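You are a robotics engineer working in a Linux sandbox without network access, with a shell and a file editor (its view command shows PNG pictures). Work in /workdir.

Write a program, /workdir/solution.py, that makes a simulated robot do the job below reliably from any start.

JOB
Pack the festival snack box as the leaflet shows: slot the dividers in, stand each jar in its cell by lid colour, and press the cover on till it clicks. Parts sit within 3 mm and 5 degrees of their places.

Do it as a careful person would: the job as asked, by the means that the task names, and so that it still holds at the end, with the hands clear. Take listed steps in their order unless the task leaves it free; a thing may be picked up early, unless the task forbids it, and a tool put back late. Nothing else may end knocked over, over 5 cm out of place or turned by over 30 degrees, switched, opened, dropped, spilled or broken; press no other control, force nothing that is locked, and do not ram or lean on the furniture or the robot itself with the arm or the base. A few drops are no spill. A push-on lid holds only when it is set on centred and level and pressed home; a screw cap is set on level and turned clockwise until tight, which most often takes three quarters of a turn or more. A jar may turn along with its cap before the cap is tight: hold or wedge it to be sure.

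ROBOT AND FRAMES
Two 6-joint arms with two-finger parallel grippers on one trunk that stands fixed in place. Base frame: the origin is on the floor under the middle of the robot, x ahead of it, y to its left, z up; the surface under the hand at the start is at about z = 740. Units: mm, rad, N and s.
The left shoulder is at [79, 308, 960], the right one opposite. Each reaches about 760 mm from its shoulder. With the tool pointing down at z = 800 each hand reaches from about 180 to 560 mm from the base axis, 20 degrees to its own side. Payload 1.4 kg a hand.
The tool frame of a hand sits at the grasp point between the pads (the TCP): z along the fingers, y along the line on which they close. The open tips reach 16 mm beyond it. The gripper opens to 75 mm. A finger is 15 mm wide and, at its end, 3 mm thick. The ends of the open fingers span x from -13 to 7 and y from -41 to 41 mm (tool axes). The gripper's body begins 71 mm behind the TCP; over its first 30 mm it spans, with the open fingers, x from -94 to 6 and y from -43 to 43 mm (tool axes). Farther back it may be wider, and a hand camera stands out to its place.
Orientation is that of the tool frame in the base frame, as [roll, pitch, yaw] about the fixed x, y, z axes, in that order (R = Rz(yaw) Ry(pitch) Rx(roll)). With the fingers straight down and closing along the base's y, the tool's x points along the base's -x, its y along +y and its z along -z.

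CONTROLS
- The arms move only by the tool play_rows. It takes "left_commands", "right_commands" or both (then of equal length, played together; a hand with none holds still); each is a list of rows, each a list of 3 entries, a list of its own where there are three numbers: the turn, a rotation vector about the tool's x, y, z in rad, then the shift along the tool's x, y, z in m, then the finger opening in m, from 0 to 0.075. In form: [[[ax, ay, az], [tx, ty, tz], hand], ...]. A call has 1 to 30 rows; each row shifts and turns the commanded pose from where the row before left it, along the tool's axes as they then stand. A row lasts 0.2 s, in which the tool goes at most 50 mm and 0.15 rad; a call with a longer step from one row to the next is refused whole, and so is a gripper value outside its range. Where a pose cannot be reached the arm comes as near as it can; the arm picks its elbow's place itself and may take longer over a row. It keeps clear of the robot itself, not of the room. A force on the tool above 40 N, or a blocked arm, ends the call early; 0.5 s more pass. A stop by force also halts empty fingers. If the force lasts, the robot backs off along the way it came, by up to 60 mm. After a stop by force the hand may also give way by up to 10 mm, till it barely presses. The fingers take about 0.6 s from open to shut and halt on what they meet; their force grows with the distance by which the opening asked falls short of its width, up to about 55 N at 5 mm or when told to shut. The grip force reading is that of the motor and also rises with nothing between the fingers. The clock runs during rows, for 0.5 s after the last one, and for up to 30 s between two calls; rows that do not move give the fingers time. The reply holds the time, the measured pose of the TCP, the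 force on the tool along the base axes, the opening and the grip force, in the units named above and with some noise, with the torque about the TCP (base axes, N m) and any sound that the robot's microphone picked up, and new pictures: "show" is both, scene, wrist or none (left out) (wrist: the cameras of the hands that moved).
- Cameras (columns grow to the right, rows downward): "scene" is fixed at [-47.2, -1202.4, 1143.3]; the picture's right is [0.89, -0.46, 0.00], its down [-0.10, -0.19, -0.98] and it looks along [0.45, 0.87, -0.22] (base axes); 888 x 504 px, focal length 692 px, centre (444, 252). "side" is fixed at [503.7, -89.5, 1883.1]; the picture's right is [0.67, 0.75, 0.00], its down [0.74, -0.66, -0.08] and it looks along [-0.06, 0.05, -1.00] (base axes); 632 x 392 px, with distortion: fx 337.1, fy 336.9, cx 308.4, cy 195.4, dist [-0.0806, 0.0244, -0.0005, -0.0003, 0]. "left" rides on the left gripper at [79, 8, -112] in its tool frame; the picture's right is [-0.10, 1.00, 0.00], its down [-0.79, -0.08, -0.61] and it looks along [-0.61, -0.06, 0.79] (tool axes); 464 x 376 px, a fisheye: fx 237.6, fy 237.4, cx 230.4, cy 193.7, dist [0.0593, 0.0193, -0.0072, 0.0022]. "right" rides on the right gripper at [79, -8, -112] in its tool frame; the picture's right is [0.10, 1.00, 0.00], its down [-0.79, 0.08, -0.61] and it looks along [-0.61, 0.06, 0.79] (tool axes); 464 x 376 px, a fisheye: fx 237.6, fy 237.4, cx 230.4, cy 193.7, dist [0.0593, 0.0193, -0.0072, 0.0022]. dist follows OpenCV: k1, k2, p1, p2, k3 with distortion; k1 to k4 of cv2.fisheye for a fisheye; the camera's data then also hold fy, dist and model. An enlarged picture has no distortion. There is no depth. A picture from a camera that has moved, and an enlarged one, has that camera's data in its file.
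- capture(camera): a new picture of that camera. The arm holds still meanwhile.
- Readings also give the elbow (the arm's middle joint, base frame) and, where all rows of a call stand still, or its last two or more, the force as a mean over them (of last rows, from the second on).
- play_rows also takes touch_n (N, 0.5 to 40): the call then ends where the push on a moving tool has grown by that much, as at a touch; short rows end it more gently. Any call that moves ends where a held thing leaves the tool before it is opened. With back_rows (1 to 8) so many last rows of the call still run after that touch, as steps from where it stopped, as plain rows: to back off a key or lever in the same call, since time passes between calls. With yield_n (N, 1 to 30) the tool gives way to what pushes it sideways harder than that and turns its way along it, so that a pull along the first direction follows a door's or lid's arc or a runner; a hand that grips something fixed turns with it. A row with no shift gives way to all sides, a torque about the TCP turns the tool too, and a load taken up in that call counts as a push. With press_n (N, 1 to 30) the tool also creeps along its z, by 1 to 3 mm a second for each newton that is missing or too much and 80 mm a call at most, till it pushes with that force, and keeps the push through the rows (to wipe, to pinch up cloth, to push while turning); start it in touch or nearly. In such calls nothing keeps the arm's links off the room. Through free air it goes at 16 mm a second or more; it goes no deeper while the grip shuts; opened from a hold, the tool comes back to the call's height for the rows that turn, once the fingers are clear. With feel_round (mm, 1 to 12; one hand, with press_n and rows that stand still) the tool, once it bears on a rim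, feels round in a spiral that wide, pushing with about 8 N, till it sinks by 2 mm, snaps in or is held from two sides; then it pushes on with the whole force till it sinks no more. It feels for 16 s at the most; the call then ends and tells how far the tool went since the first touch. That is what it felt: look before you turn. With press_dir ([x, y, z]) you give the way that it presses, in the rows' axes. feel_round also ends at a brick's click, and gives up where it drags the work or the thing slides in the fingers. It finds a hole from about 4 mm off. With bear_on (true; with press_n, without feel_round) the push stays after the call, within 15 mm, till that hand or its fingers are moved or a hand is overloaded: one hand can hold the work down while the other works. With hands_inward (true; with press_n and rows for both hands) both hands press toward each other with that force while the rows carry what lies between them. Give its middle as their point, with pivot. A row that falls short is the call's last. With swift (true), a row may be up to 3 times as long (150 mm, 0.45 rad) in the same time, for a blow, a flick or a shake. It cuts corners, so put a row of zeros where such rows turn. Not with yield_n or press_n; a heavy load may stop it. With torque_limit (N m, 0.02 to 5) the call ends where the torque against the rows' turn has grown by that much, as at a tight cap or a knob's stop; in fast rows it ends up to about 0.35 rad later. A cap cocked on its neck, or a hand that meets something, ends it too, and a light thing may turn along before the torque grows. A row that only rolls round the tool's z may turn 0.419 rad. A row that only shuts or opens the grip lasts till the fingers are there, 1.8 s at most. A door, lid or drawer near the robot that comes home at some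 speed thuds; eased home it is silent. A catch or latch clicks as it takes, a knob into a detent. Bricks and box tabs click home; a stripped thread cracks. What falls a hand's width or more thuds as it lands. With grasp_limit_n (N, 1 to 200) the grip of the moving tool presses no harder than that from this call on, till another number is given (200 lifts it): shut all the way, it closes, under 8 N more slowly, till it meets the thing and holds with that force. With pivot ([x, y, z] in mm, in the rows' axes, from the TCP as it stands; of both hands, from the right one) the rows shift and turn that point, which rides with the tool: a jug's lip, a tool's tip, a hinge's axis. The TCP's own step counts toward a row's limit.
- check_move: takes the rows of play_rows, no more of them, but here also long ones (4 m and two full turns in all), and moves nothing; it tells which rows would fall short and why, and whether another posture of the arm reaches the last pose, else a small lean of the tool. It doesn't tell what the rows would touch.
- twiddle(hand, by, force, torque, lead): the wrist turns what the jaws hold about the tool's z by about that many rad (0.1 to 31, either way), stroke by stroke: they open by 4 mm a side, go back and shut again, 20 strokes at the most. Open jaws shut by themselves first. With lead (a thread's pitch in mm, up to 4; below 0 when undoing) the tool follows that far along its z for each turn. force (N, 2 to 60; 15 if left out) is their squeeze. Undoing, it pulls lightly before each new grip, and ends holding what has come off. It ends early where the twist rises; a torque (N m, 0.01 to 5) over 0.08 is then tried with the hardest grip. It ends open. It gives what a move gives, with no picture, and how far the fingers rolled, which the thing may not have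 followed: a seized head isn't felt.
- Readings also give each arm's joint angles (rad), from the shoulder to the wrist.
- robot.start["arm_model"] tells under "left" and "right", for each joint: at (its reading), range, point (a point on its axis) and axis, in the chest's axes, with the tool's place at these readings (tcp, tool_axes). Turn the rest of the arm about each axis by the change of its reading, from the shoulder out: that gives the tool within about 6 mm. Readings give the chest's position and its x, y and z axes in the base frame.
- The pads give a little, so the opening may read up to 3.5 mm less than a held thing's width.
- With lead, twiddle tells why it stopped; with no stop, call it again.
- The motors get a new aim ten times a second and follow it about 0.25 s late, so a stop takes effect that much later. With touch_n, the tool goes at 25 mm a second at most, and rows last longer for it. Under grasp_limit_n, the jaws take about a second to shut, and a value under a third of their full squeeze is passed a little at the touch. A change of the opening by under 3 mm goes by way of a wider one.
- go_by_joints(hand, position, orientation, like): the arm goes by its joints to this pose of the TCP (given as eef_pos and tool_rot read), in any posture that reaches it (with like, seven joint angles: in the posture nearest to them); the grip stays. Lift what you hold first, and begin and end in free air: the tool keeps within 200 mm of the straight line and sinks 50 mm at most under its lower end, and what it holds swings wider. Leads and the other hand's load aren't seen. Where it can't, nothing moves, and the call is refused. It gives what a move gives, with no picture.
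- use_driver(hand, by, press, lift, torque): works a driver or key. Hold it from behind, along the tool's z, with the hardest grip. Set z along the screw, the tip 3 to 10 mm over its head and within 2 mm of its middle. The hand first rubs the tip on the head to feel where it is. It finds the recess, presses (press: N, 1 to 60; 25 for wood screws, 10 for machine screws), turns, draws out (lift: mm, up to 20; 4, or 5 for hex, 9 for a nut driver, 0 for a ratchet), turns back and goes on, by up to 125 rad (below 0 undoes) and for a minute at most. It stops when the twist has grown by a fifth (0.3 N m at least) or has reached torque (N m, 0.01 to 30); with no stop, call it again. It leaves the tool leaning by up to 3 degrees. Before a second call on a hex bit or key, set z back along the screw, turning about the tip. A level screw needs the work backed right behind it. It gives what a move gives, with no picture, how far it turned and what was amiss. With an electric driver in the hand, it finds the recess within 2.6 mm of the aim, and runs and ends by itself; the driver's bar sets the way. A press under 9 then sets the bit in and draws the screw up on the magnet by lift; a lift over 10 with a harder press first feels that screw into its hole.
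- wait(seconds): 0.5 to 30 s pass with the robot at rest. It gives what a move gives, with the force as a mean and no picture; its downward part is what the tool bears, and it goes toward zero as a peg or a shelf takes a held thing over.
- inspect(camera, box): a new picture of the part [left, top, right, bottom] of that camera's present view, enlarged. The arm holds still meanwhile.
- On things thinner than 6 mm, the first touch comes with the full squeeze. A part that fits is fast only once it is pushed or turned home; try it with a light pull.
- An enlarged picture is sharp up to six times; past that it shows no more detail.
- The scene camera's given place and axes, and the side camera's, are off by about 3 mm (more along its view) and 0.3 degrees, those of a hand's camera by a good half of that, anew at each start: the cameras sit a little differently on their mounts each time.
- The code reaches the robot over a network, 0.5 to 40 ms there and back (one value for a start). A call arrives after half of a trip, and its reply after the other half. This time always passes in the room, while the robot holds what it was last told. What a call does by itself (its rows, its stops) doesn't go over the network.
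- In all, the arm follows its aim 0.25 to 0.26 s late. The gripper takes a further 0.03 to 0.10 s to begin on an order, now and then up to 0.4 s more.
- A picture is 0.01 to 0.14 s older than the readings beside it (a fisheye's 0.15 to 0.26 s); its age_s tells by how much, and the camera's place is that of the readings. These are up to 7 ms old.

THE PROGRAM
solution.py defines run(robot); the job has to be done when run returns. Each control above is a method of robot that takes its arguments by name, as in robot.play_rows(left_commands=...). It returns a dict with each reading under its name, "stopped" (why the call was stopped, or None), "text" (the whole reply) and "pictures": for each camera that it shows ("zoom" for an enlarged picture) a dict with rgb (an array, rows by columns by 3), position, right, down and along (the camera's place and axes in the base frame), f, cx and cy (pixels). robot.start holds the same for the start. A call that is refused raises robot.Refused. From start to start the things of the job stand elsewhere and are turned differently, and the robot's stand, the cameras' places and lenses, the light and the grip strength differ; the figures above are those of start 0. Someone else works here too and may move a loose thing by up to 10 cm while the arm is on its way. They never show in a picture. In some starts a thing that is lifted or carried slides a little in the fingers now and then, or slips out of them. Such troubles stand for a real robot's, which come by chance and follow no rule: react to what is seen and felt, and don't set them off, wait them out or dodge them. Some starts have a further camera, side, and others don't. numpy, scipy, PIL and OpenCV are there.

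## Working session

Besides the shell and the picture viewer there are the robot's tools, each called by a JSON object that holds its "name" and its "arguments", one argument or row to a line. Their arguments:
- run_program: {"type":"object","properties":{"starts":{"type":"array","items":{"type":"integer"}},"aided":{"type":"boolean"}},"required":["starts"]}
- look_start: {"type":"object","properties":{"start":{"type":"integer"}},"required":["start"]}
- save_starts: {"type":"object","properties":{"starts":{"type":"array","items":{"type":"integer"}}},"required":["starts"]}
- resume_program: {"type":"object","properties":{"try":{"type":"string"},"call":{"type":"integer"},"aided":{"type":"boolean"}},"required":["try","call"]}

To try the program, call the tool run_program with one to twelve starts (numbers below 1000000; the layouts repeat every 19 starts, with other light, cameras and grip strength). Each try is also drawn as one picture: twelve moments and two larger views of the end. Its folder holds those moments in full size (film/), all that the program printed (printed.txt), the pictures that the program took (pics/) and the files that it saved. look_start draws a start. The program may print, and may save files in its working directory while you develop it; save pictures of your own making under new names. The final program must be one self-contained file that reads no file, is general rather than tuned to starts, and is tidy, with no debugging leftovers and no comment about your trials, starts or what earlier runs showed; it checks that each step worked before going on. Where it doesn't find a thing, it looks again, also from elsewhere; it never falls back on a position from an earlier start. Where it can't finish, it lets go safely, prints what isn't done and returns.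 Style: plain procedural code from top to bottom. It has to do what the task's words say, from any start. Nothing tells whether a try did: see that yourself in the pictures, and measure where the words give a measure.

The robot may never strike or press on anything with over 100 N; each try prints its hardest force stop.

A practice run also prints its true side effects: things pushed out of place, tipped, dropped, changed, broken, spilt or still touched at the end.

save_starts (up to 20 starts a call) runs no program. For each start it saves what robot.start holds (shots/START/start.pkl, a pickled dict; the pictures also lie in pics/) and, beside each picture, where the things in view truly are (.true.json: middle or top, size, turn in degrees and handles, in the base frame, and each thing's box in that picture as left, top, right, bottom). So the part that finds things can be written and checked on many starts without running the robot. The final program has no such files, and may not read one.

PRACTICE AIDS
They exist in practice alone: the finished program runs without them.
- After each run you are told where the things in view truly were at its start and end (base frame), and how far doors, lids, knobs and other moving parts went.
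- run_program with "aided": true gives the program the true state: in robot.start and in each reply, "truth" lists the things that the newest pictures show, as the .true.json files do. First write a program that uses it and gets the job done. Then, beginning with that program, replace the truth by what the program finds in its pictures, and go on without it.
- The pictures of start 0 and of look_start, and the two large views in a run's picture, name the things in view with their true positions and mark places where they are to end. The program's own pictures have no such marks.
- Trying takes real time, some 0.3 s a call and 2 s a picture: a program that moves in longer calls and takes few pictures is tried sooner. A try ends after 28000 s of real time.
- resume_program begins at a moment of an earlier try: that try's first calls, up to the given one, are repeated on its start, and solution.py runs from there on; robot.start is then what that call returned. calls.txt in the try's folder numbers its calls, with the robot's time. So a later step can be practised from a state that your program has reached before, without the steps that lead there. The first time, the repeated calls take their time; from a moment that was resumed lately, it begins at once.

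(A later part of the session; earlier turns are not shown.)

```bash
cd /workdir && sed -n 1310,1640p solution.py
```

```text
# ---------------------------------------------------------------- taking and putting

def attach(w, name, hand):
    """From now on the part rides with the tool; the pads have centred it and set it straight between them."""
    arm, kind = w['arm'][hand], w['kind'][name]
    T, H = relate(w, hand, name)
    held = np.where(arm['grip']['closing'], apply(arm['grip']['tool'], PAD), apply(inv(T), PAD))
    swing = Rotation.align_vectors([0, 1, 0], T[:3, :3] @ (T[1, :3] * arm['grip']['closing']))[0]
    R = swing.as_matrix() @ T[:3, :3]
    T = frame(R, apply(T, held) * [1, 0, 1] - R @ held)
    A = adjoint(inv(T) @ shift(*PAD))
    turn = 0.012 if kind in HALF_LENGTH else 0.02
    sigma = np.hypot([0.7, 0.3, 0.7, turn, turn, turn], swing.magnitude() * np.array([5, 0, 6, 0, 0.15, 0]))
    set_state(w, name, T, sigma, hand, A @ np.diag([1, 0, 1, 0, 1, 0]) @ np.linalg.inv(A) @ H)
    arm.update(holds=name, weight=WEIGHT[kind])


def take(w, plan):
    """Picks a part up. False if things are not where the grasp was planned for, or the part is not in the fingers."""
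    name, hand, grasp = plan['name'], plan['hand'], plan['take']
    arm, known = w['arm'][hand], {other: pose(w, other) for other in w['kind']}
    on_part, pads = inv(known[name]) @ grasp['tool'], PAD + corners((-20, 20), (0,), (0,))
    park(w, OTHER[hand])
    arm.update(gap=75.0, grip=plan['grip'])
    travel(w, hand, backed(grasp['tool'], 55))
    if name not in look(w, hand)['seen'] or any(has_moved(w, other, T) for other, T in known.items()):
        return False
    arm['gap'] = grasp['gap']
    move(w, hand, pose(w, name) @ on_part)
    settle(w, hand, pose(w, name) @ on_part, pads, 2.0)
    look(w, hand)
    if not has_moved(w, name, known[name]):
        settle(w, hand, pose(w, name) @ on_part, pads, 2.0)
        if grasp['on_board']:
            push(w, hand, [3, 6, 8])
        set_gap(w, hand, 0.0)
        if max(arm['grip']['width'] - 5, 0.9) < arm['width'] < arm['grip']['width'] + 3:
            attach(w, name, hand)
            return True
        set_gap(w, hand, grasp['gap'])
    move(w, hand, backed(pose(w, hand), 55))
    return False


def has_moved(w, name, T):
    return name not in w['kind'] or length((pose(w, name) - T)[:3, 3]) > 12


def let_go(w, hand, place, sigma):
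    """Opens the fingers and rises; the part is then expected at this place. sigma is along the part, across it and up."""
    arm = w['arm'][hand]
    set_resting(w, arm['holds'], pose(w, 'box') @ place, sigma)
    arm.update(holds=None, weight=0.0)
    set_gap(w, hand, arm['grip']['gap'])
    move(w, hand, backed(pose(w, hand), 55))


def turned_for(w, hand, place, tool):
    """The place for the held part, turned by the part's symmetry so that the tool gets the planned heading."""
    name = w['arm'][hand]['holds']
    turn = yaw_of(inv(pose(w, 'box') @ place) @ tool @ w['value'][name])
    return place @ shift(yaw=turn if w['kind'][name] in COLOURS else np.pi * np.round(turn / np.pi))


def tool_for(w, hand, place, height=0.0):
    return shift(z=height) @ pose(w, 'box') @ place @ inv(w['value'][w['arm'][hand]['holds']])


def look_with_both(w, hand, name, watched):
    """Whether the hand's own camera or that of the watching hand finds the part."""
    seen = look(w, hand)['seen']
    if watched and name in w['kind']:
        seen |= look(w, OTHER[hand], pose(w, name)[:3, 3], 85)['seen']
    return name in seen and name in w['kind']


def line_up(w, hand, place, height, within, watched=False):
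    """Holds the part at this height above its place, until the pictures show it there."""
    name = w['arm'][hand]['holds']
    feet = FEET[w['kind'][name]]
    for _ in range(4):
        look_with_both(w, hand, name, watched)
        sideways, up = misfit(place_of(w, name), shift(z=height) @ place, feet)
        if sideways < within + 0.4 and up < 4:
            return True
        settle(w, hand, tool_for(w, hand, place, height), apply(w['value'][name], feet), within)
    return False


def push(w, hand, forces):
    """Bears lightly down through the pads, a row for each force. Each joint is led by its share."""
    q = w['arm'][hand]['q']
    return play(w, hand, [q - force * jacobian(hand, q, PAD)[2] / STIFFNESS for force in forces])


def ease_in(w, hand, goal):
    """Lowers the held part lightly onto its opening; a fading wiggle then finds the way in."""
    path = leg(w, hand, pose(w, hand), goal, 5)
    follow(w, hand, path + path[-1:] * 16, np.r_[np.zeros(len(path)), np.linspace(5, 1.5, 16)])


def off_by(w, name, place):
    """How far a part is beside or above its place: a jar by the ends of its axis, other parts by their worst corner."""
    T = inv(place) @ place_of(w, name)
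    points = corners((0,), (0,), (0, JAR[1])) if w['kind'][name] in COLOURS else FEET[w['kind'][name]]
    miss = apply(T @ shift(yaw=np.pi * np.round(yaw_of(T) / np.pi)), points) - points
    return max(length(miss[:, :2], 1).max(), miss[:, 2].max()) if T[2, 2] > 0.99 else np.inf


def is_in_place(w, hand, name, place, within, watched=False):
    """Whether the pictures show the part in its place. In doubt the hand also looks from other sides."""
    seen = look_with_both(w, hand, name, watched)
    for turn in (0.6, -0.6):
        if name in w['kind'] and not (seen and off_by(w, name, place) < within):
            pic = view(w, hand, apply(pose(w, name), [0, 0, 30]), 220, turn)
            seen = seen or pic and name in pic['seen']
    return seen and name in w['kind'] and off_by(w, name, place) < within


def set_down(w, hand, place, within):
    name = w['arm'][hand]['holds']
    travel(w, hand, tool_for(w, hand, place, 45))
    line_up(w, hand, place, 45, 4.0)
    move(w, hand, tool_for(w, hand, place, 3.5), 8)
    line_up(w, hand, place, 3.5, within)
    let_go(w, hand, shift(*(place_of(w, name) - place)[:2, 3]) @ place, [2, 2, 0, 0, 0, 0.02])


def put_jar(w, plan, place):
    set_down(w, plan['hand'], place, 0.9)
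    return is_in_place(w, plan['hand'], plan['name'], place, 1.6)


def easiest_lean(w, hand, place):
    return min(np.arange(-5, 6) * 0.03, key=lambda lean: lean_cost(lean) + strain(w, hand, tool_for(w, hand, place @ rolled(lean), 42)))


def put_divider(w, plan, place):
    """Slots a divider in. Where the hand can only hold it leaning, it is let go halfway in and slides home."""
    name, hand = plan['name'], plan['hand']
    travel(w, hand, tool_for(w, hand, place @ rolled(easiest_lean(w, hand, place)), 44))
    watched = watch(w, hand, apply(pose(w, 'box') @ place, [0, 0, 30]))
    for attempt in range(7):
        lean = easiest_lean(w, hand, place)
        held = place @ rolled(lean)
        loosen(w, name, 0.6 * np.array(SLIDE))
        if line_up(w, hand, held, 42, 1.2 + 0.2 * attempt, watched):
            ease_in(w, hand, tool_for(w, hand, held, 18))
            sideways, height = misfit(place_of(w, name), held, FEET[w['kind'][name]])
            if sideways < 4.5 and height < 24:
                break
            move(w, hand, tool_for(w, hand, held, 42), 8)
    else:
        return False
    if not lean:
        move(w, hand, tool_for(w, hand, place, -2), 5, wiggle=1.5)
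        push(w, hand, [2, 4, 6, 6, 3, 0])
    let_go(w, hand, place, [0.4, 0.3, 3 if lean else 1, 0.01, 0.01, 0.002])
    return is_in_place(w, hand, name, place, 2.0, watched)


def press(w, hand, force, **options):
    down = -forward(hand, w['arm'][hand]['q'])[2, :3]
    rows = {hand + '_commands': [[[0, 0, 0], [0, 0, 0], 0.0]] * 15}
    note_reply(w, hand, w['robot'].play_rows(**rows, press_n=force, press_dir=down.tolist(), **options))


def press_home(w, hand):
    """Presses on the held cover, harder and harder until it clicks, and eases off again."""
    for force in (10, 17, 22, 27):
        if force < 20 or 'snap' not in w['heard']:
            press(w, hand, force, bear_on=True)
    press(w, hand, 2)
    reset_commands(w)
    return 'snap' in w['heard']


def put_cover(w, plan, place):
    """Hooks the cover over one corner of the box, draws it against the walls, lays it level and presses it home."""
    name, hand = plan['name'], plan['hand']
    corner = np.array([-1, -SIDE[hand], 0])
    slope = corner * 3.0 / COVER
    tipped = shift(z=BOX[2]) @ frame(rot([-slope[1], slope[0], 0]), 0) @ shift(yaw=yaw_of(place))
    travel(w, hand, tool_for(w, hand, tipped, 40))
    watched = watch(w, hand, apply(pose(w, 'box'), [0, 0, 40]))
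    loosen(w, name, [2, 0, 2, 0.02, 0.03, 0.02])
    line_up(w, hand, tipped, 40, 3.0, watched)
    for _ in range(5):
        line_up(w, hand, shift(*2 * corner) @ tipped, 12, 1.2, watched)
        w['heard'] = ''
        move(w, hand, tool_for(w, hand, shift(*2 * corner) @ tipped, -2), 3)
        move(w, hand, tool_for(w, hand, shift(*-5 * corner) @ tipped, -4), 1.5, wiggle=2.0)
        ease_in(w, hand, tool_for(w, hand, shift(*-2 * corner) @ place, -5))
        look_with_both(w, hand, name, watched)
        if (off_by(w, name, place) < 7.5 or 'snap' in w['heard']) and press_home(w, hand):
            let_go(w, hand, place, [0.7, 0.7, 1.5, 0.01, 0.01, 0.005])
            return is_in_place(w, hand, name, place, 3.0, watched)
        move(w, hand, tool_for(w, hand, tipped, 12), 8)
        loosen(w, name, [2, 0, 2, 0.02, 0.03, 0.02])
    return False


def transfer(w, plan):
    """Takes a part and puts it where the plan says. True once it is in its last place."""
    name, hand = plan['name'], plan['hand']
    kind, source = w['kind'][name], place_of(w, name)
    if not take(w, plan):
        w['fumbled'].append(name)
        if name in w['kind']:
            loosen(w, name, own_sigma(source, [2, 2, 0, 0, 0, 0.01]))
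            if w['fumbled'].count(name) % 2 == 0:
                forget(w, name)
        return False
    place = turned_for(w, hand, plan['put']['place'], plan['put']['tool'])
    if not plan['put']['last']:
        set_down(w, hand, place, 2.5)
        return False
    done = (put_jar if kind in COLOURS else put_cover if kind == 'cover' else put_divider)(w, plan, place)
    if w['arm'][hand]['holds']:
        set_down(w, hand, source, 1.0)
    return done


def slide(w, plan):
    """Pushes a fallen divider along by its end, with the shut fingers on the board."""
    hand, first, last = plan['hand'], plan['first'], plan['last']
    park(w, OTHER[hand])
    w['arm'][hand]['gap'] = 2.0
    travel(w, hand, backed(first, 55))
    move(w, hand, first, 8)
    move(w, hand, last, 5)
    move(w, hand, backed(shift(*-8 * plan['way'] / length(plan['way'])) @ last, 55))
    forget(w, plan['name'], plan['way'])


# ---------------------------------------------------------------- the job

def pack(w, step):
    """Brings a part to its place in the box, and tries again until the pictures show it there."""
    for _ in range(12):
        find_parts(w, step['kind'])
        loose = [name for name, kind in w['kind'].items() if kind == step['kind'] and name not in w['packed']]
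        on_box = [name for name in loose if over_box(w, pose(w, name)[:3, 3])]
        plan = plan_transfer(w, on_box or loose, step['place'])
        if plan is None:
            plan = plan_slide(w, loose, step['place']) if step['kind'] in HALF_LENGTH else None
            if plan is None:
                return False
            slide(w, plan)
            continue
        try:
            if transfer(w, plan):
                w['packed'][plan['name']] = step
                return True
        except Slipped:
            continue
    return False


def undone(w, steps):
    return [step for step in steps if not any(step is done for done in w['packed'].values())]


def check_jars(w):
    """Measures the packed jars afresh. One that has been nudged out of place no longer counts as packed."""
    jars = [name for name, step in w['packed'].items() if step['kind'] in COLOURS]
    for name in jars:
        loosen(w, name, [2, 2, 0, 0, 0, 0])
    seen = set()
    for turn, y in itertools.product((0, 0.6, -0.6), (-PITCH, PITCH)):
        if not turn or any(name not in seen or off_by(w, name, w['packed'][name]['place']) > 2.0 for name in jars):
            point = apply(pose(w, 'box'), [0, y, JAR[1]])
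            pic = view(w, nearer_hand(point), point, 230, turn)
            seen |= pic['seen'] if pic else set()
    for name in jars:
        if name not in seen or off_by(w, name, w['packed'][name]['place']) > 2.0:
            del w['packed'][name]


def steps_of(colours):
    """The leaflet's steps in their order, each with its place in the box."""
    steps = [(f'{which} long divider', 'long', shift(x, 0, FLOOR, np.pi / 2))
             for which, x in (('far', PITCH / 2), ('near', -PITCH / 2))]
    steps += [(f'{which} short divider', 'short', shift(0, y, FLOOR))
              for which, y in (('right', -PITCH), ('middle', 0), ('left', PITCH))]
    steps += [(f'{colour} jar in cell {number + 1}', colour, shift(*CELLS[number], FLOOR))
              for number, colour in enumerate(colours)]
    steps += [('cover', 'cover', shift(z=COVER_SEAT))]
    return [dict(words=words, kind=kind, place=place) for words, kind, place in steps]


def pack_box(w):
    """Does the job as far as it can, and gives what is not done."""
    if not find_box(w):
        return ['everything, as the box was not found']
    colours = read_leaflet(w)
    if colours is None:
        return ['everything, as the leaflet could not be read']
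    steps = steps_of(colours)
    w['wanted'].update({f"{step['kind']} {number}": step['kind'] for number, step in enumerate(steps)})
    search(w, apply(pose(w, 'box'), ROUND_THE_BOX))
    for kind in dict.fromkeys(step['kind'] for step in steps):
        find_parts(w, kind)
    note_fixtures(w)
    for _ in range(3):
        if not all(pack(w, step) for step in undone(w, steps[:-1])):
            break
        check_jars(w)
        if not undone(w, steps[:-1]):
            pack(w, steps[-1])
            break
    return [step['words'] for step in undone(w, steps)]


def run(robot):
    w = new_world(robot)
    not_done = pack_box(w)
    for hand in HANDS:
        park(w, hand)
    print('Not done: ' + '; '.join(not_done) + '.' if not_done else 'The box is packed and its cover has clicked.')
```

{"name": "run_program", "arguments": {
  "starts": [95,96,97,98,99,100,101,102,103,104,105,106]
}}

```text
start 95: the program ran to its end; ended at 1112 s after 446 calls; force stops 0; side effects: none; picture: runs/032_start95/film.png
truly, at the start (base frame, mm): long divider middle [392.0, 0.0, 766.0], turned -90.0 degrees; long divider middle [430.0, 0.0, 766.0], turned -90.0 degrees; short divider middle [382.0, 280.0, 766.0], turned -90.0 degrees; short divider middle [417.0, 280.0, 766.0], turned -90.0 degrees; short divider middle [452.0, 280.0, 766.0], turned -90.0 degrees; boondi jar middle [512.0, -325.0, 778.0], turned -90.0 degrees; laddu jar middle [680.0, -200.0, 778.0], turned 146.0 degrees; murukku jar middle [422.0, -250.0, 778.0], turned -90.0 degrees; chegodi jar middle [602.0, -325.0, 778.0], turned -90.0 degrees; murukku jar middle [512.0, -175.0, 778.0], turned -90.0 degrees; chegodi jar middle [447.0, -407.0, 778.0], turned 117.0 degrees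; chegodi jar middle [670.0, -281.0, 778.0], turned -43.0 degrees; murukku jar middle [539.0, -391.0, 778.0], turned 131.0 degrees; chegodi jar middle [422.0, -175.0, 778.0], turned -90.0 degrees; murukku jar middle [697.0, -365.0, 778.0], turned 57.0 degrees; laddu jar middle [422.0, -325.0, 778.0], turned -90.0 degrees
truly, at the end (base frame, mm): long divider middle [539.0, 0.0, 770.0], turned -90.0 degrees; long divider middle [597.0, 0.0, 770.0], turned -90.0 degrees; short divider middle [568.0, 58.0, 770.0], turned 180.0 degrees; short divider middle [568.0, 0.0, 770.0], turned 180.0 degrees; short divider middle [568.0, -58.0, 770.0], turned -180.0 degrees; boondi jar middle [628.0, 86.0, 782.0], turned -106.0 degrees; laddu jar middle [628.0, 29.0, 782.0], turned 146.0 degrees; murukku jar middle [510.0, 28.0, 782.0], turned -75.0 degrees; chegodi jar middle [626.0, -86.0, 782.0], turned -45.0 degrees; murukku jar middle [569.0, -88.0, 782.0], turned -46.0 degrees; chegodi jar middle [567.0, -29.0, 782.0], turned -154.0 degrees; chegodi jar middle [568.0, 28.0, 782.0], turned -14.0 degrees; murukku jar middle [569.0, 88.0, 782.0], turned 145.0 degrees; chegodi jar middle [511.0, 87.0, 782.0], turned -90.0 degrees; murukku jar middle [626.0, -29.0, 782.0], turned 87.0 degrees; laddu jar middle [510.0, -28.0, 782.0], turned -61.0 degrees
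The box is packed and its cover has clicked.

start 96: the program ran to its end; ended at 985 s after 393 calls; force stops 0; side effects: none; picture: runs/032_start96/film.png
truly, at the start (base frame, mm): long divider middle [392.0, 150.0, 766.0], turned -90.0 degrees; long divider middle [430.0, 150.0, 766.0], turned -90.0 degrees; short divider middle [382.0, 430.0, 766.0], turned -90.0 degrees; short divider middle [417.0, 430.0, 766.0], turned -90.0 degrees; short divider middle [452.0, 430.0, 766.0], turned -90.0 degrees; boondi jar middle [512.0, -175.0, 778.0], turned -90.0 degrees; laddu jar middle [602.0, -25.0, 778.0], turned -90.0 degrees; murukku jar middle [422.0, -100.0, 778.0], turned -90.0 degrees; chegodi jar middle [667.0, -116.0, 778.0], turned -1.0 degrees; murukku jar middle [483.0, -8.0, 778.0], turned -13.0 degrees; chegodi jar middle [410.0, -267.0, 778.0], turned 103.0 degrees; chegodi jar middle [664.0, -42.0, 778.0], turned 86.0 degrees; murukku jar middle [512.0, -250.0, 778.0], turned -90.0 degrees; chegodi jar middle [422.0, -25.0, 778.0], turned -90.0 degrees; murukku jar middle [612.0, -201.0, 778.0], turned 34.0 degrees; laddu jar middle [441.0, -174.0, 778.0], turned 163.0 degrees
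truly, at the end (base frame, mm): long divider middle [596.0, 150.0, 770.0], turned -90.0 degrees; long divider middle [538.0, 150.0, 770.0], turned 90.0 degrees; short divider middle [567.0, 92.0, 770.0], turned 180.0 degrees; short divider middle [567.0, 150.0, 770.0], turned 180.0 degrees; short divider middle [567.0, 208.0, 770.0], turned 180.0 degrees; boondi jar middle [510.0, 63.0, 782.0], turned -60.0 degrees; laddu jar middle [510.0, 122.0, 782.0], turned -90.0 degrees; murukku jar middle [626.0, 121.0, 782.0], turned -90.0 degrees; chegodi jar middle [568.0, 122.0, 782.0], turned 14.0 degrees; murukku jar middle [567.0, 236.0, 782.0], turned 62.0 degrees; chegodi jar middle [567.0, 179.0, 782.0], turned -162.0 degrees; chegodi jar middle [510.0, 238.0, 782.0], turned 176.0 degrees; murukku jar middle [510.0, 180.0, 782.0], turned 0.0 degrees; chegodi jar middle [626.0, 62.0, 782.0], turned -135.0 degrees; murukku jar middle [568.0, 64.0, 782.0], turned 64.0 degrees; laddu jar middle [627.0, 178.0, 782.0], turned 163.0 degrees
The box is packed and its cover has clicked.

start 97: the program ran to its end; ended at 1059 s after 416 calls; force stops 0; side effects: none; picture: runs/032_start97/film.png
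truly, at the start (base frame, mm): long divider middle [392.0, 0.0, 766.0], turned -90.0 degrees; long divider middle [430.0, 0.0, 766.0], turned -90.0 degrees; short divider middle [382.0, 280.0, 766.0], turned -90.0 degrees; short divider middle [417.0, 280.0, 766.0], turned -90.0 degrees; short divider middle [452.0, 280.0, 766.0], turned -90.0 degrees; boondi jar middle [522.0, -333.0, 778.0], turned -6.0 degrees; laddu jar middle [571.0, -185.0, 778.0], turned 55.0 degrees; murukku jar middle [422.0, -250.0, 778.0], turned -90.0 degrees; chegodi jar middle [692.0, -274.0, 778.0], turned -67.0 degrees; murukku jar middle [499.0, -187.0, 778.0], turned 171.0 degrees; chegodi jar middle [442.0, -427.0, 778.0], turned 101.0 degrees; chegodi jar middle [602.0, -250.0, 778.0], turned -90.0 degrees; murukku jar middle [512.0, -400.0, 778.0], turned -90.0 degrees; chegodi jar middle [435.0, -179.0, 778.0], turned 85.0 degrees; murukku jar middle [644.0, -352.0, 778.0], turned 93.0 degrees; laddu jar middle [422.0, -325.0, 778.0], turned -90.0 degrees
truly, at the end (base frame, mm): long divider middle [597.0, 0.0, 770.0], turned -90.0 degrees; long divider middle [539.0, 0.0, 770.0], turned -90.0 degrees; short divider middle [568.0, 58.0, 770.0], turned 0.0 degrees; short divider middle [568.0, 0.0, 770.0], turned 0.0 degrees; short divider middle [568.0, -58.0, 770.0], turned 0.0 degrees; boondi jar middle [510.0, -88.0, 782.0], turned 71.0 degrees; laddu jar middle [626.0, 29.0, 782.0], turned 115.0 degrees; murukku jar middle [511.0, 30.0, 782.0], turned -45.0 degrees; chegodi jar middle [511.0, 87.0, 782.0], turned -22.0 degrees; murukku jar middle [567.0, -87.0, 782.0], turned -144.0 degrees; chegodi jar middle [568.0, -29.0, 782.0], turned 146.0 degrees; chegodi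 jar middle [627.0, -88.0, 782.0], turned -59.0 degrees; murukku jar middle [568.0, 87.0, 782.0], turned -77.0 degrees; chegodi jar middle [569.0, 28.0, 782.0], turned 86.0 degrees; murukku jar middle [627.0, -29.0, 782.0], turned 124.0 degrees; laddu jar middle [511.0, -29.0, 782.0], turned -60.0 degrees
The box is packed and its cover has clicked.

start 98: the program ran to its end; ended at 995 s after 406 calls; force stops 0; side effects: none; picture: runs/032_start98/film.png
truly, at the start (base frame, mm): long divider middle [292.0, 0.0, 766.0], turned -90.0 degrees; long divider middle [330.0, 0.0, 766.0], turned -90.0 degrees; short divider middle [282.0, 280.0, 766.0], turned -90.0 degrees; short divider middle [317.0, 280.0, 766.0], turned -90.0 degrees; short divider middle [352.0, 280.0, 766.0], turned -90.0 degrees; boondi jar middle [412.0, -325.0, 778.0], turned -90.0 degrees; laddu jar middle [546.0, -171.0, 778.0], turned 176.0 degrees; murukku jar middle [347.0, -242.0, 778.0], turned 1.0 degrees; chegodi jar middle [482.0, -313.0, 778.0], turned -42.0 degrees; murukku jar middle [445.0, -192.0, 778.0], turned 92.0 degrees; chegodi jar middle [264.0, -390.0, 778.0], turned 137.0 degrees; chegodi jar middle [583.0, -267.0, 778.0], turned -72.0 degrees; murukku jar middle [423.0, -428.0, 778.0], turned -118.0 degrees; chegodi jar middle [322.0, -175.0, 778.0], turned -90.0 degrees; murukku jar middle [545.0, -430.0, 778.0], turned -134.0 degrees; laddu jar middle [294.0, -315.0, 778.0], turned 2.0 degrees
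truly, at the end (base frame, mm): long divider middle [496.0, -1.0, 770.0], turned -90.0 degrees; long divider middle [438.0, -1.0, 770.0], turned -90.0 degrees; short divider middle [466.0, 0.0, 770.0], turned 0.0 degrees; short divider middle [467.0, 58.0, 770.0], turned 0.0 degrees; short divider middle [466.0, -58.0, 770.0], turned 0.0 degrees; boondi jar middle [525.0, 87.0, 782.0], turned -91.0 degrees; laddu jar middle [526.0, 29.0, 782.0], turned -156.0 degrees; murukku jar middle [467.0, -88.0, 782.0], turned -45.0 degrees; chegodi jar middle [524.0, -87.0, 782.0], turned 92.0 degrees; murukku jar middle [526.0, -29.0, 782.0], turned 121.0 degrees; chegodi jar middle [408.0, 88.0, 782.0], turned -30.0 degrees; chegodi jar middle [468.0, 30.0, 782.0], turned -28.0 degrees; murukku jar middle [409.0, 28.0, 782.0], turned -133.0 degrees; chegodi jar middle [467.0, -30.0, 782.0], turned -73.0 degrees; murukku jar middle [468.0, 88.0, 782.0], turned -74.0 degrees; laddu jar middle [409.0, -29.0, 782.0], turned -28.0 degrees
The box is packed and its cover has clicked.

start 99: the program ran to its end; ended at 1024 s after 410 calls; force stops 0; side effects: none; picture: runs/032_start99/film.png
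truly, at the start (base frame, mm): long divider middle [292.0, 50.0, 766.0], turned -90.0 degrees; long divider middle [330.0, 50.0, 766.0], turned -90.0 degrees; short divider middle [282.0, 330.0, 766.0], turned -90.0 degrees; short divider middle [317.0, 330.0, 766.0], turned -90.0 degrees; short divider middle [352.0, 330.0, 766.0], turned -90.0 degrees; boondi jar middle [412.0, -275.0, 778.0], turned -90.0 degrees; laddu jar middle [475.0, -123.0, 778.0], turned -90.0 degrees; murukku jar middle [322.0, -200.0, 778.0], turned -90.0 degrees; chegodi jar middle [483.0, -286.0, 778.0], turned -179.0 degrees; murukku jar middle [412.0, -125.0, 778.0], turned -90.0 degrees; chegodi jar middle [271.0, -365.0, 778.0], turned -75.0 degrees; chegodi jar middle [575.0, -260.0, 778.0], turned -105.0 degrees; murukku jar middle [364.0, -363.0, 778.0], turned -77.0 degrees; chegodi jar middle [322.0, -125.0, 778.0], turned -90.0 degrees; murukku jar middle [554.0, -386.0, 778.0], turned -70.0 degrees; laddu jar middle [322.0, -275.0, 778.0], turned -90.0 degrees
truly, at the end (base frame, mm): long divider middle [496.0, 50.0, 770.0], turned -90.0 degrees; long divider middle [438.0, 50.0, 770.0], turned -90.0 degrees; short divider middle [467.0, -8.0, 770.0], turned 180.0 degrees; short divider middle [467.0, 50.0, 770.0], turned 180.0 degrees; short divider middle [467.0, 108.0, 770.0], turned 180.0 degrees; boondi jar middle [409.0, -36.0, 782.0], turned -44.0 degrees; laddu jar middle [526.0, 80.0, 782.0], turned -12.0 degrees; murukku jar middle [467.0, 137.0, 782.0], turned -88.0 degrees; chegodi jar middle [468.0, 80.0, 782.0], turned -134.0 degrees; murukku jar middle [526.0, 21.0, 782.0], turned -89.0 degrees; chegodi jar middle [467.0, 21.0, 782.0], turned -14.0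 degrees; chegodi jar middle [409.0, 138.0, 782.0], turned -59.0 degrees; murukku jar middle [469.0, -38.0, 782.0], turned 59.0 degrees; chegodi jar middle [527.0, -37.0, 782.0], turned -74.0 degrees; murukku jar middle [410.0, 80.0, 782.0], turned -24.0 degrees; laddu jar middle [408.0, 22.0, 782.0], turned -119.0 degrees
The box is packed and its cover has clicked.

start 100: the program ran to its end; ended at 1299 s after 513 calls; force stops 0; side effects: none; picture: runs/032_start100/film.png
truly, at the start (base frame, mm): long divider middle [392.0, 150.0, 766.0], turned -90.0 degrees; long divider middle [430.0, 150.0, 766.0], turned -90.0 degrees; short divider middle [382.0, 430.0, 766.0], turned -90.0 degrees; short divider middle [417.0, 430.0, 766.0], turned -90.0 degrees; short divider middle [452.0, 430.0, 766.0], turned -90.0 degrees; boondi jar middle [512.0, -175.0, 778.0], turned -90.0 degrees; laddu jar middle [688.0, -50.0, 778.0], turned -77.0 degrees; murukku jar middle [422.0, -100.0, 778.0], turned -90.0 degrees; chegodi jar middle [602.0, -175.0, 778.0], turned -90.0 degrees; murukku jar middle [531.0, -31.0, 778.0], turned 10.0 degrees; chegodi jar middle [409.0, -267.0, 778.0], turned -162.0 degrees; chegodi jar middle [693.0, -138.0, 778.0], turned -102.0 degrees; murukku jar middle [512.0, -250.0, 778.0], turned -90.0 degrees; chegodi jar middle [422.0, -25.0, 778.0], turned -90.0 degrees; murukku jar middle [624.0, -269.0, 778.0], turned -167.0 degrees; laddu jar middle [445.0, -163.0, 778.0], turned 176.0 degrees
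truly, at the end (base frame, mm): long divider middle [596.0, 150.0, 770.0], turned -90.0 degrees; long divider middle [538.0, 150.0, 770.0], turned -90.0 degrees; short divider middle [568.0, 92.0, 770.0], turned 180.0 degrees; short divider middle [567.0, 150.0, 770.0], turned 180.0 degrees; short divider middle [567.0, 208.0, 770.0], turned 180.0 degrees; boondi jar middle [509.0, 63.0, 782.0], turned -58.0 degrees; laddu jar middle [625.0, 179.0, 782.0], turned -59.0 degrees; murukku jar middle [627.0, 120.0, 782.0], turned -88.0 degrees; chegodi jar middle [511.0, 237.0, 782.0], turned 3.0 degrees; murukku jar middle [567.0, 238.0, 782.0], turned -18.0 degrees; chegodi jar middle [569.0, 179.0, 782.0], turned -70.0 degrees; chegodi jar middle [567.0, 122.0, 782.0], turned -85.0 degrees; murukku jar middle [509.0, 178.0, 782.0], turned 2.0 degrees; chegodi jar middle [626.0, 63.0, 782.0], turned -118.0 degrees; murukku jar middle [568.0, 62.0, 782.0], turned -105.0 degrees; laddu jar middle [510.0, 121.0, 782.0], turned -39.0 degrees
The box is packed and its cover has clicked.

start 101: the program ran to its end; ended at 1123 s after 458 calls; force stops 0; side effects: none; picture: runs/032_start101/film.png
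truly, at the start (base frame, mm): long divider middle [392.0, 50.0, 766.0], turned -90.0 degrees; long divider middle [430.0, 50.0, 766.0], turned -90.0 degrees; short divider middle [382.0, 330.0, 766.0], turned -90.0 degrees; short divider middle [417.0, 330.0, 766.0], turned -90.0 degrees; short divider middle [452.0, 330.0, 766.0], turned -90.0 degrees; boondi jar middle [484.0, -298.0, 778.0], turned 4.0 degrees; laddu jar middle [667.0, -167.0, 778.0], turned 30.0 degrees; murukku jar middle [422.0, -200.0, 778.0], turned -90.0 degrees; chegodi jar middle [568.0, -265.0, 778.0], turned -108.0 degrees; murukku jar middle [483.0, -140.0, 778.0], turned 93.0 degrees; chegodi jar middle [384.0, -382.0, 778.0], turned -51.0 degrees; chegodi jar middle [602.0, -200.0, 778.0], turned -90.0 degrees; murukku jar middle [458.0, -383.0, 778.0], turned -95.0 degrees; chegodi jar middle [422.0, -125.0, 778.0], turned -90.0 degrees; murukku jar middle [642.0, -337.0, 778.0], turned 167.0 degrees; laddu jar middle [422.0, -275.0, 778.0], turned -90.0 degrees
truly, at the end (base frame, mm): long divider middle [597.0, 50.0, 770.0], turned -90.0 degrees; long divider middle [539.0, 50.0, 770.0], turned -90.0 degrees; short divider middle [568.0, 108.0, 770.0], turned 180.0 degrees; short divider middle [568.0, 50.0, 770.0], turned 180.0 degrees; short divider middle [568.0, -8.0, 770.0], turned 180.0 degrees; boondi jar middle [510.0, -38.0, 782.0], turned 35.0 degrees; laddu jar middle [510.0, 21.0, 782.0], turned 46.0 degrees; murukku jar middle [569.0, 137.0, 782.0], turned -89.0 degrees; chegodi jar middle [568.0, 22.0, 782.0], turned -77.0 degrees; murukku jar middle [628.0, 20.0, 782.0], turned 94.0 degrees; chegodi jar middle [511.0, 138.0, 782.0], turned -50.0 degrees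; chegodi jar middle [625.0, -37.0, 782.0], turned -14.0 degrees; murukku jar middle [510.0, 78.0, 782.0], turned -19.0 degrees; chegodi jar middle [569.0, 79.0, 782.0], turned -89.0 degrees; murukku jar middle [570.0, -38.0, 782.0], turned -147.0 degrees; laddu jar middle [626.0, 79.0, 782.0], turned 1.0 degrees
The box is packed and its cover has clicked.

start 102: the program ran to its end; ended at 1028 s after 399 calls; force stops 0; side effects: none; picture: runs/032_start102/film.png
truly, at the start (base frame, mm): long divider middle [342.0, 200.0, 766.0], turned -90.0 degrees; long divider middle [380.0, 200.0, 766.0], turned -90.0 degrees; short divider middle [332.0, 480.0, 766.0], turned -90.0 degrees; short divider middle [367.0, 480.0, 766.0], turned -90.0 degrees; short divider middle [402.0, 480.0, 766.0], turned -90.0 degrees; boondi jar middle [462.0, -125.0, 778.0], turned -90.0 degrees; laddu jar middle [552.0, 25.0, 778.0], turned -90.0 degrees; murukku jar middle [372.0, -50.0, 778.0], turned -90.0 degrees; chegodi jar middle [636.0, -132.0, 778.0], turned -28.0 degrees; murukku jar middle [466.0, 42.0, 778.0], turned 10.0 degrees; chegodi jar middle [356.0, -225.0, 778.0], turned 26.0 degrees; chegodi jar middle [578.0, -43.0, 778.0], turned 152.0 degrees; murukku jar middle [444.0, -223.0, 778.0], turned -124.0 degrees; chegodi jar middle [367.0, 12.0, 778.0], turned -9.0 degrees; murukku jar middle [561.0, -152.0, 778.0], turned -100.0 degrees; laddu jar middle [381.0, -136.0, 778.0], turned 88.0 degrees
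truly, at the end (base frame, mm): long divider middle [546.0, 200.0, 770.0], turned 90.0 degrees; long divider middle [488.0, 200.0, 770.0], turned -90.0 degrees; short divider middle [517.0, 142.0, 770.0], turned 180.0 degrees; short divider middle [517.0, 200.0, 770.0], turned 180.0 degrees; short divider middle [517.0, 259.0, 770.0], turned 180.0 degrees; boondi jar middle [460.0, 114.0, 782.0], turned -75.0 degrees; laddu jar middle [459.0, 171.0, 782.0], turned -30.0 degrees; murukku jar middle [518.0, 288.0, 782.0], turned 0.0 degrees; chegodi jar middle [460.0, 288.0, 782.0], turned 18.0 degrees; murukku jar middle [576.0, 171.0, 782.0], turned -5.0 degrees; chegodi jar middle [517.0, 229.0, 782.0], turned 116.0 degrees; chegodi jar middle [518.0, 171.0, 782.0], turned -148.0 degrees; murukku jar middle [459.0, 229.0, 782.0], turned -19.0 degrees; chegodi jar middle [575.0, 111.0, 782.0], turned -9.0 degrees; murukku jar middle [516.0, 114.0, 782.0], turned -101.0 degrees; laddu jar middle [575.0, 228.0, 782.0], turned 88.0 degrees
The box is packed and its cover has clicked.

start 103: the program ran to its end; ended at 1041 s after 419 calls; force stops 0; side effects: none; picture: runs/032_start103/film.png
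truly, at the start (base frame, mm): long divider middle [292.0, 50.0, 766.0], turned -90.0 degrees; long divider middle [330.0, 50.0, 766.0], turned -90.0 degrees; short divider middle [282.0, 330.0, 766.0], turned -90.0 degrees; short divider middle [317.0, 330.0, 766.0], turned -90.0 degrees; short divider middle [352.0, 330.0, 766.0], turned -90.0 degrees; boondi jar middle [412.0, -275.0, 778.0], turned -90.0 degrees; laddu jar middle [535.0, -124.0, 778.0], turned 39.0 degrees; murukku jar middle [322.0, -200.0, 778.0], turned -90.0 degrees; chegodi jar middle [515.0, -289.0, 778.0], turned -163.0 degrees; murukku jar middle [412.0, -125.0, 778.0], turned -90.0 degrees; chegodi jar middle [298.0, -369.0, 778.0], turned -105.0 degrees; chegodi jar middle [485.0, -214.0, 778.0], turned -5.0 degrees; murukku jar middle [383.0, -344.0, 778.0], turned -98.0 degrees; chegodi jar middle [322.0, -125.0, 778.0], turned -90.0 degrees; murukku jar middle [534.0, -383.0, 778.0], turned -90.0 degrees; laddu jar middle [276.0, -287.0, 778.0], turned 65.0 degrees
truly, at the end (base frame, mm): long divider middle [496.0, 50.0, 770.0], turned -90.0 degrees; long divider middle [438.0, 50.0, 770.0], turned -90.0 degrees; short divider middle [466.0, -7.0, 770.0], turned -180.0 degrees; short divider middle [466.0, 51.0, 770.0], turned 180.0 degrees; short divider middle [467.0, 108.0, 770.0], turned 180.0 degrees; boondi jar middle [410.0, -35.0, 782.0], turned -46.0 degrees; laddu jar middle [525.0, 81.0, 782.0], turned 70.0 degrees; murukku jar middle [467.0, 137.0, 782.0], turned -91.0 degrees; chegodi jar middle [467.0, 80.0, 782.0], turned -118.0 degrees; murukku jar middle [467.0, -36.0, 782.0], turned -1.0 degrees; chegodi jar middle [467.0, 21.0, 782.0], turned -46.0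 degrees; chegodi jar middle [410.0, 138.0, 782.0], turned 24.0 degrees; murukku jar middle [409.0, 80.0, 782.0], turned -69.0 degrees; chegodi jar middle [525.0, -38.0, 782.0], turned -76.0 degrees; murukku jar middle [527.0, 22.0, 782.0], turned -46.0 degrees; laddu jar middle [409.0, 21.0, 782.0], turned 35.0 degrees
The box is packed and its cover has clicked.

start 104: the program ran to its end; ended at 931 s after 379 calls; force stops 0; side effects: none; picture: runs/032_start104/film.png
truly, at the start (base frame, mm): long divider middle [292.0, 50.0, 766.0], turned -90.0 degrees; long divider middle [330.0, 50.0, 766.0], turned -90.0 degrees; short divider middle [282.0, 330.0, 766.0], turned -90.0 degrees; short divider middle [317.0, 330.0, 766.0], turned -90.0 degrees; short divider middle [352.0, 330.0, 766.0], turned -90.0 degrees; boondi jar middle [412.0, -275.0, 778.0], turned -90.0 degrees; laddu jar middle [502.0, -125.0, 778.0], turned -90.0 degrees; murukku jar middle [303.0, -204.0, 778.0], turned -3.0 degrees; chegodi jar middle [557.0, -288.0, 778.0], turned 66.0 degrees; murukku jar middle [397.0, -121.0, 778.0], turned 101.0 degrees; chegodi jar middle [346.0, -324.0, 778.0], turned -14.0 degrees; chegodi jar middle [551.0, -209.0, 778.0], turned -145.0 degrees; murukku jar middle [412.0, -350.0, 778.0], turned -90.0 degrees; chegodi jar middle [322.0, -125.0, 778.0], turned -90.0 degrees; murukku jar middle [477.0, -358.0, 778.0], turned -68.0 degrees; laddu jar middle [264.0, -284.0, 778.0], turned 84.0 degrees
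truly, at the end (base frame, mm): long divider middle [496.0, 50.0, 770.0], turned -90.0 degrees; long divider middle [438.0, 50.0, 770.0], turned -90.0 degrees; short divider middle [467.0, -7.0, 770.0], turned -180.0 degrees; short divider middle [467.0, 50.0, 770.0], turned 180.0 degrees; short divider middle [467.0, 109.0, 770.0], turned -180.0 degrees; boondi jar middle [409.0, -37.0, 782.0], turned -43.0 degrees; laddu jar middle [527.0, 79.0, 782.0], turned -89.0 degrees; murukku jar middle [468.0, 137.0, 782.0], turned -1.0 degrees; chegodi jar middle [468.0, 81.0, 782.0], turned 112.0 degrees; murukku jar middle [527.0, 21.0, 782.0], turned 102.0 degrees; chegodi jar middle [468.0, 22.0, 782.0], turned 33.0 degrees; chegodi jar middle [410.0, 139.0, 782.0], turned -113.0 degrees; murukku jar middle [469.0, -36.0, 782.0], turned 46.0 degrees; chegodi jar middle [526.0, -37.0, 782.0], turned -74.0 degrees; murukku jar middle [409.0, 80.0, 782.0], turned -36.0 degrees; laddu jar middle [410.0, 21.0, 782.0], turned 55.0 degrees
The box is packed and its cover has clicked.

start 105: the program ran to its end; ended at 948 s after 386 calls; force stops 0; side effects: none; picture: runs/032_start105/film.png
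truly, at the start (base frame, mm): long divider middle [292.0, 150.0, 766.0], turned -90.0 degrees; long divider middle [330.0, 150.0, 766.0], turned -90.0 degrees; short divider middle [282.0, 430.0, 766.0], turned -90.0 degrees; short divider middle [317.0, 430.0, 766.0], turned -90.0 degrees; short divider middle [352.0, 430.0, 766.0], turned -90.0 degrees; boondi jar middle [412.0, -175.0, 778.0], turned -90.0 degrees; laddu jar middle [590.0, -41.0, 778.0], turned 54.0 degrees; murukku jar middle [322.0, -100.0, 778.0], turned -90.0 degrees; chegodi jar middle [587.0, -154.0, 778.0], turned -117.0 degrees; murukku jar middle [412.0, -25.0, 778.0], turned -90.0 degrees; chegodi jar middle [334.0, -287.0, 778.0], turned -34.0 degrees; chegodi jar middle [497.0, -59.0, 778.0], turned 174.0 degrees; murukku jar middle [412.0, -250.0, 778.0], turned -90.0 degrees; chegodi jar middle [348.0, -14.0, 778.0], turned -171.0 degrees; murukku jar middle [490.0, -226.0, 778.0], turned -17.0 degrees; laddu jar middle [347.0, -183.0, 778.0], turned -167.0 degrees
truly, at the end (base frame, mm): long divider middle [496.0, 150.0, 770.0], turned -90.0 degrees; long divider middle [438.0, 150.0, 770.0], turned -90.0 degrees; short divider middle [467.0, 92.0, 770.0], turned 180.0 degrees; short divider middle [467.0, 150.0, 770.0], turned 180.0 degrees; short divider middle [467.0, 208.0, 770.0], turned -180.0 degrees; boondi jar middle [409.0, 64.0, 782.0], turned -60.0 degrees; laddu jar middle [409.0, 122.0, 782.0], turned 53.0 degrees; murukku jar middle [466.0, 237.0, 782.0], turned 14.0 degrees; chegodi jar middle [467.0, 123.0, 782.0], turned -88.0 degrees; murukku jar middle [526.0, 120.0, 782.0], turned -91.0 degrees; chegodi jar middle [409.0, 238.0, 782.0], turned 70.0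 degrees; chegodi jar middle [468.0, 180.0, 782.0], turned 174.0 degrees; murukku jar middle [409.0, 180.0, 782.0], turned 0.0 degrees; chegodi jar middle [526.0, 63.0, 782.0], turned -172.0 degrees; murukku jar middle [468.0, 64.0, 782.0], turned 43.0 degrees; laddu jar middle [526.0, 179.0, 782.0], turned -152.0 degrees
The box is packed and its cover has clicked.

start 106: the program ran to its end; ended at 960 s after 385 calls; force stops 0; side effects: none; picture: runs/032_start106/film.png
truly, at the start (base frame, mm): long divider middle [342.0, 50.0, 766.0], turned -90.0 degrees; long divider middle [380.0, 50.0, 766.0], turned -90.0 degrees; short divider middle [332.0, 330.0, 766.0], turned -90.0 degrees; short divider middle [367.0, 330.0, 766.0], turned -90.0 degrees; short divider middle [402.0, 330.0, 766.0], turned -90.0 degrees; boondi jar middle [462.0, -275.0, 778.0], turned -90.0 degrees; laddu jar middle [540.0, -115.0, 778.0], turned 117.0 degrees; murukku jar middle [372.0, -200.0, 778.0], turned -90.0 degrees; chegodi jar middle [623.0, -253.0, 778.0], turned 36.0 degrees; murukku jar middle [462.0, -125.0, 778.0], turned -90.0 degrees; chegodi jar middle [372.0, -350.0, 778.0], turned -90.0 degrees; chegodi jar middle [650.0, -162.0, 778.0], turned 39.0 degrees; murukku jar middle [452.0, -366.0, 778.0], turned 57.0 degrees; chegodi jar middle [372.0, -125.0, 778.0], turned -90.0 degrees; murukku jar middle [618.0, -376.0, 778.0], turned 13.0 degrees; laddu jar middle [380.0, -266.0, 778.0], turned -2.0 degrees
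truly, at the end (base frame, mm): long divider middle [546.0, 50.0, 770.0], turned -90.0 degrees; long divider middle [489.0, 50.0, 770.0], turned -90.0 degrees; short divider middle [517.0, 50.0, 770.0], turned 180.0 degrees; short divider middle [517.0, 108.0, 770.0], turned 180.0 degrees; short divider middle [517.0, -8.0, 770.0], turned 180.0 degrees; boondi jar middle [460.0, -35.0, 782.0], turned -134.0 degrees; laddu jar middle [575.0, 80.0, 782.0], turned 178.0 degrees; murukku jar middle [518.0, 137.0, 782.0], turned -89.0 degrees; chegodi jar middle [576.0, -38.0, 782.0], turned 82.0 degrees; murukku jar middle [575.0, 21.0, 782.0], turned -89.0 degrees; chegodi jar middle [518.0, 21.0, 782.0], turned -29.0 degrees; chegodi jar middle [459.0, 138.0, 782.0], turned 70.0 degrees; murukku jar middle [517.0, -39.0, 782.0], turned 133.0 degrees; chegodi jar middle [518.0, 80.0, 782.0], turned -89.0 degrees; murukku jar middle [460.0, 80.0, 782.0], turned 59.0 degrees; laddu jar middle [461.0, 21.0, 782.0], turned 29.0 degrees
The box is packed and its cover has clicked.
```

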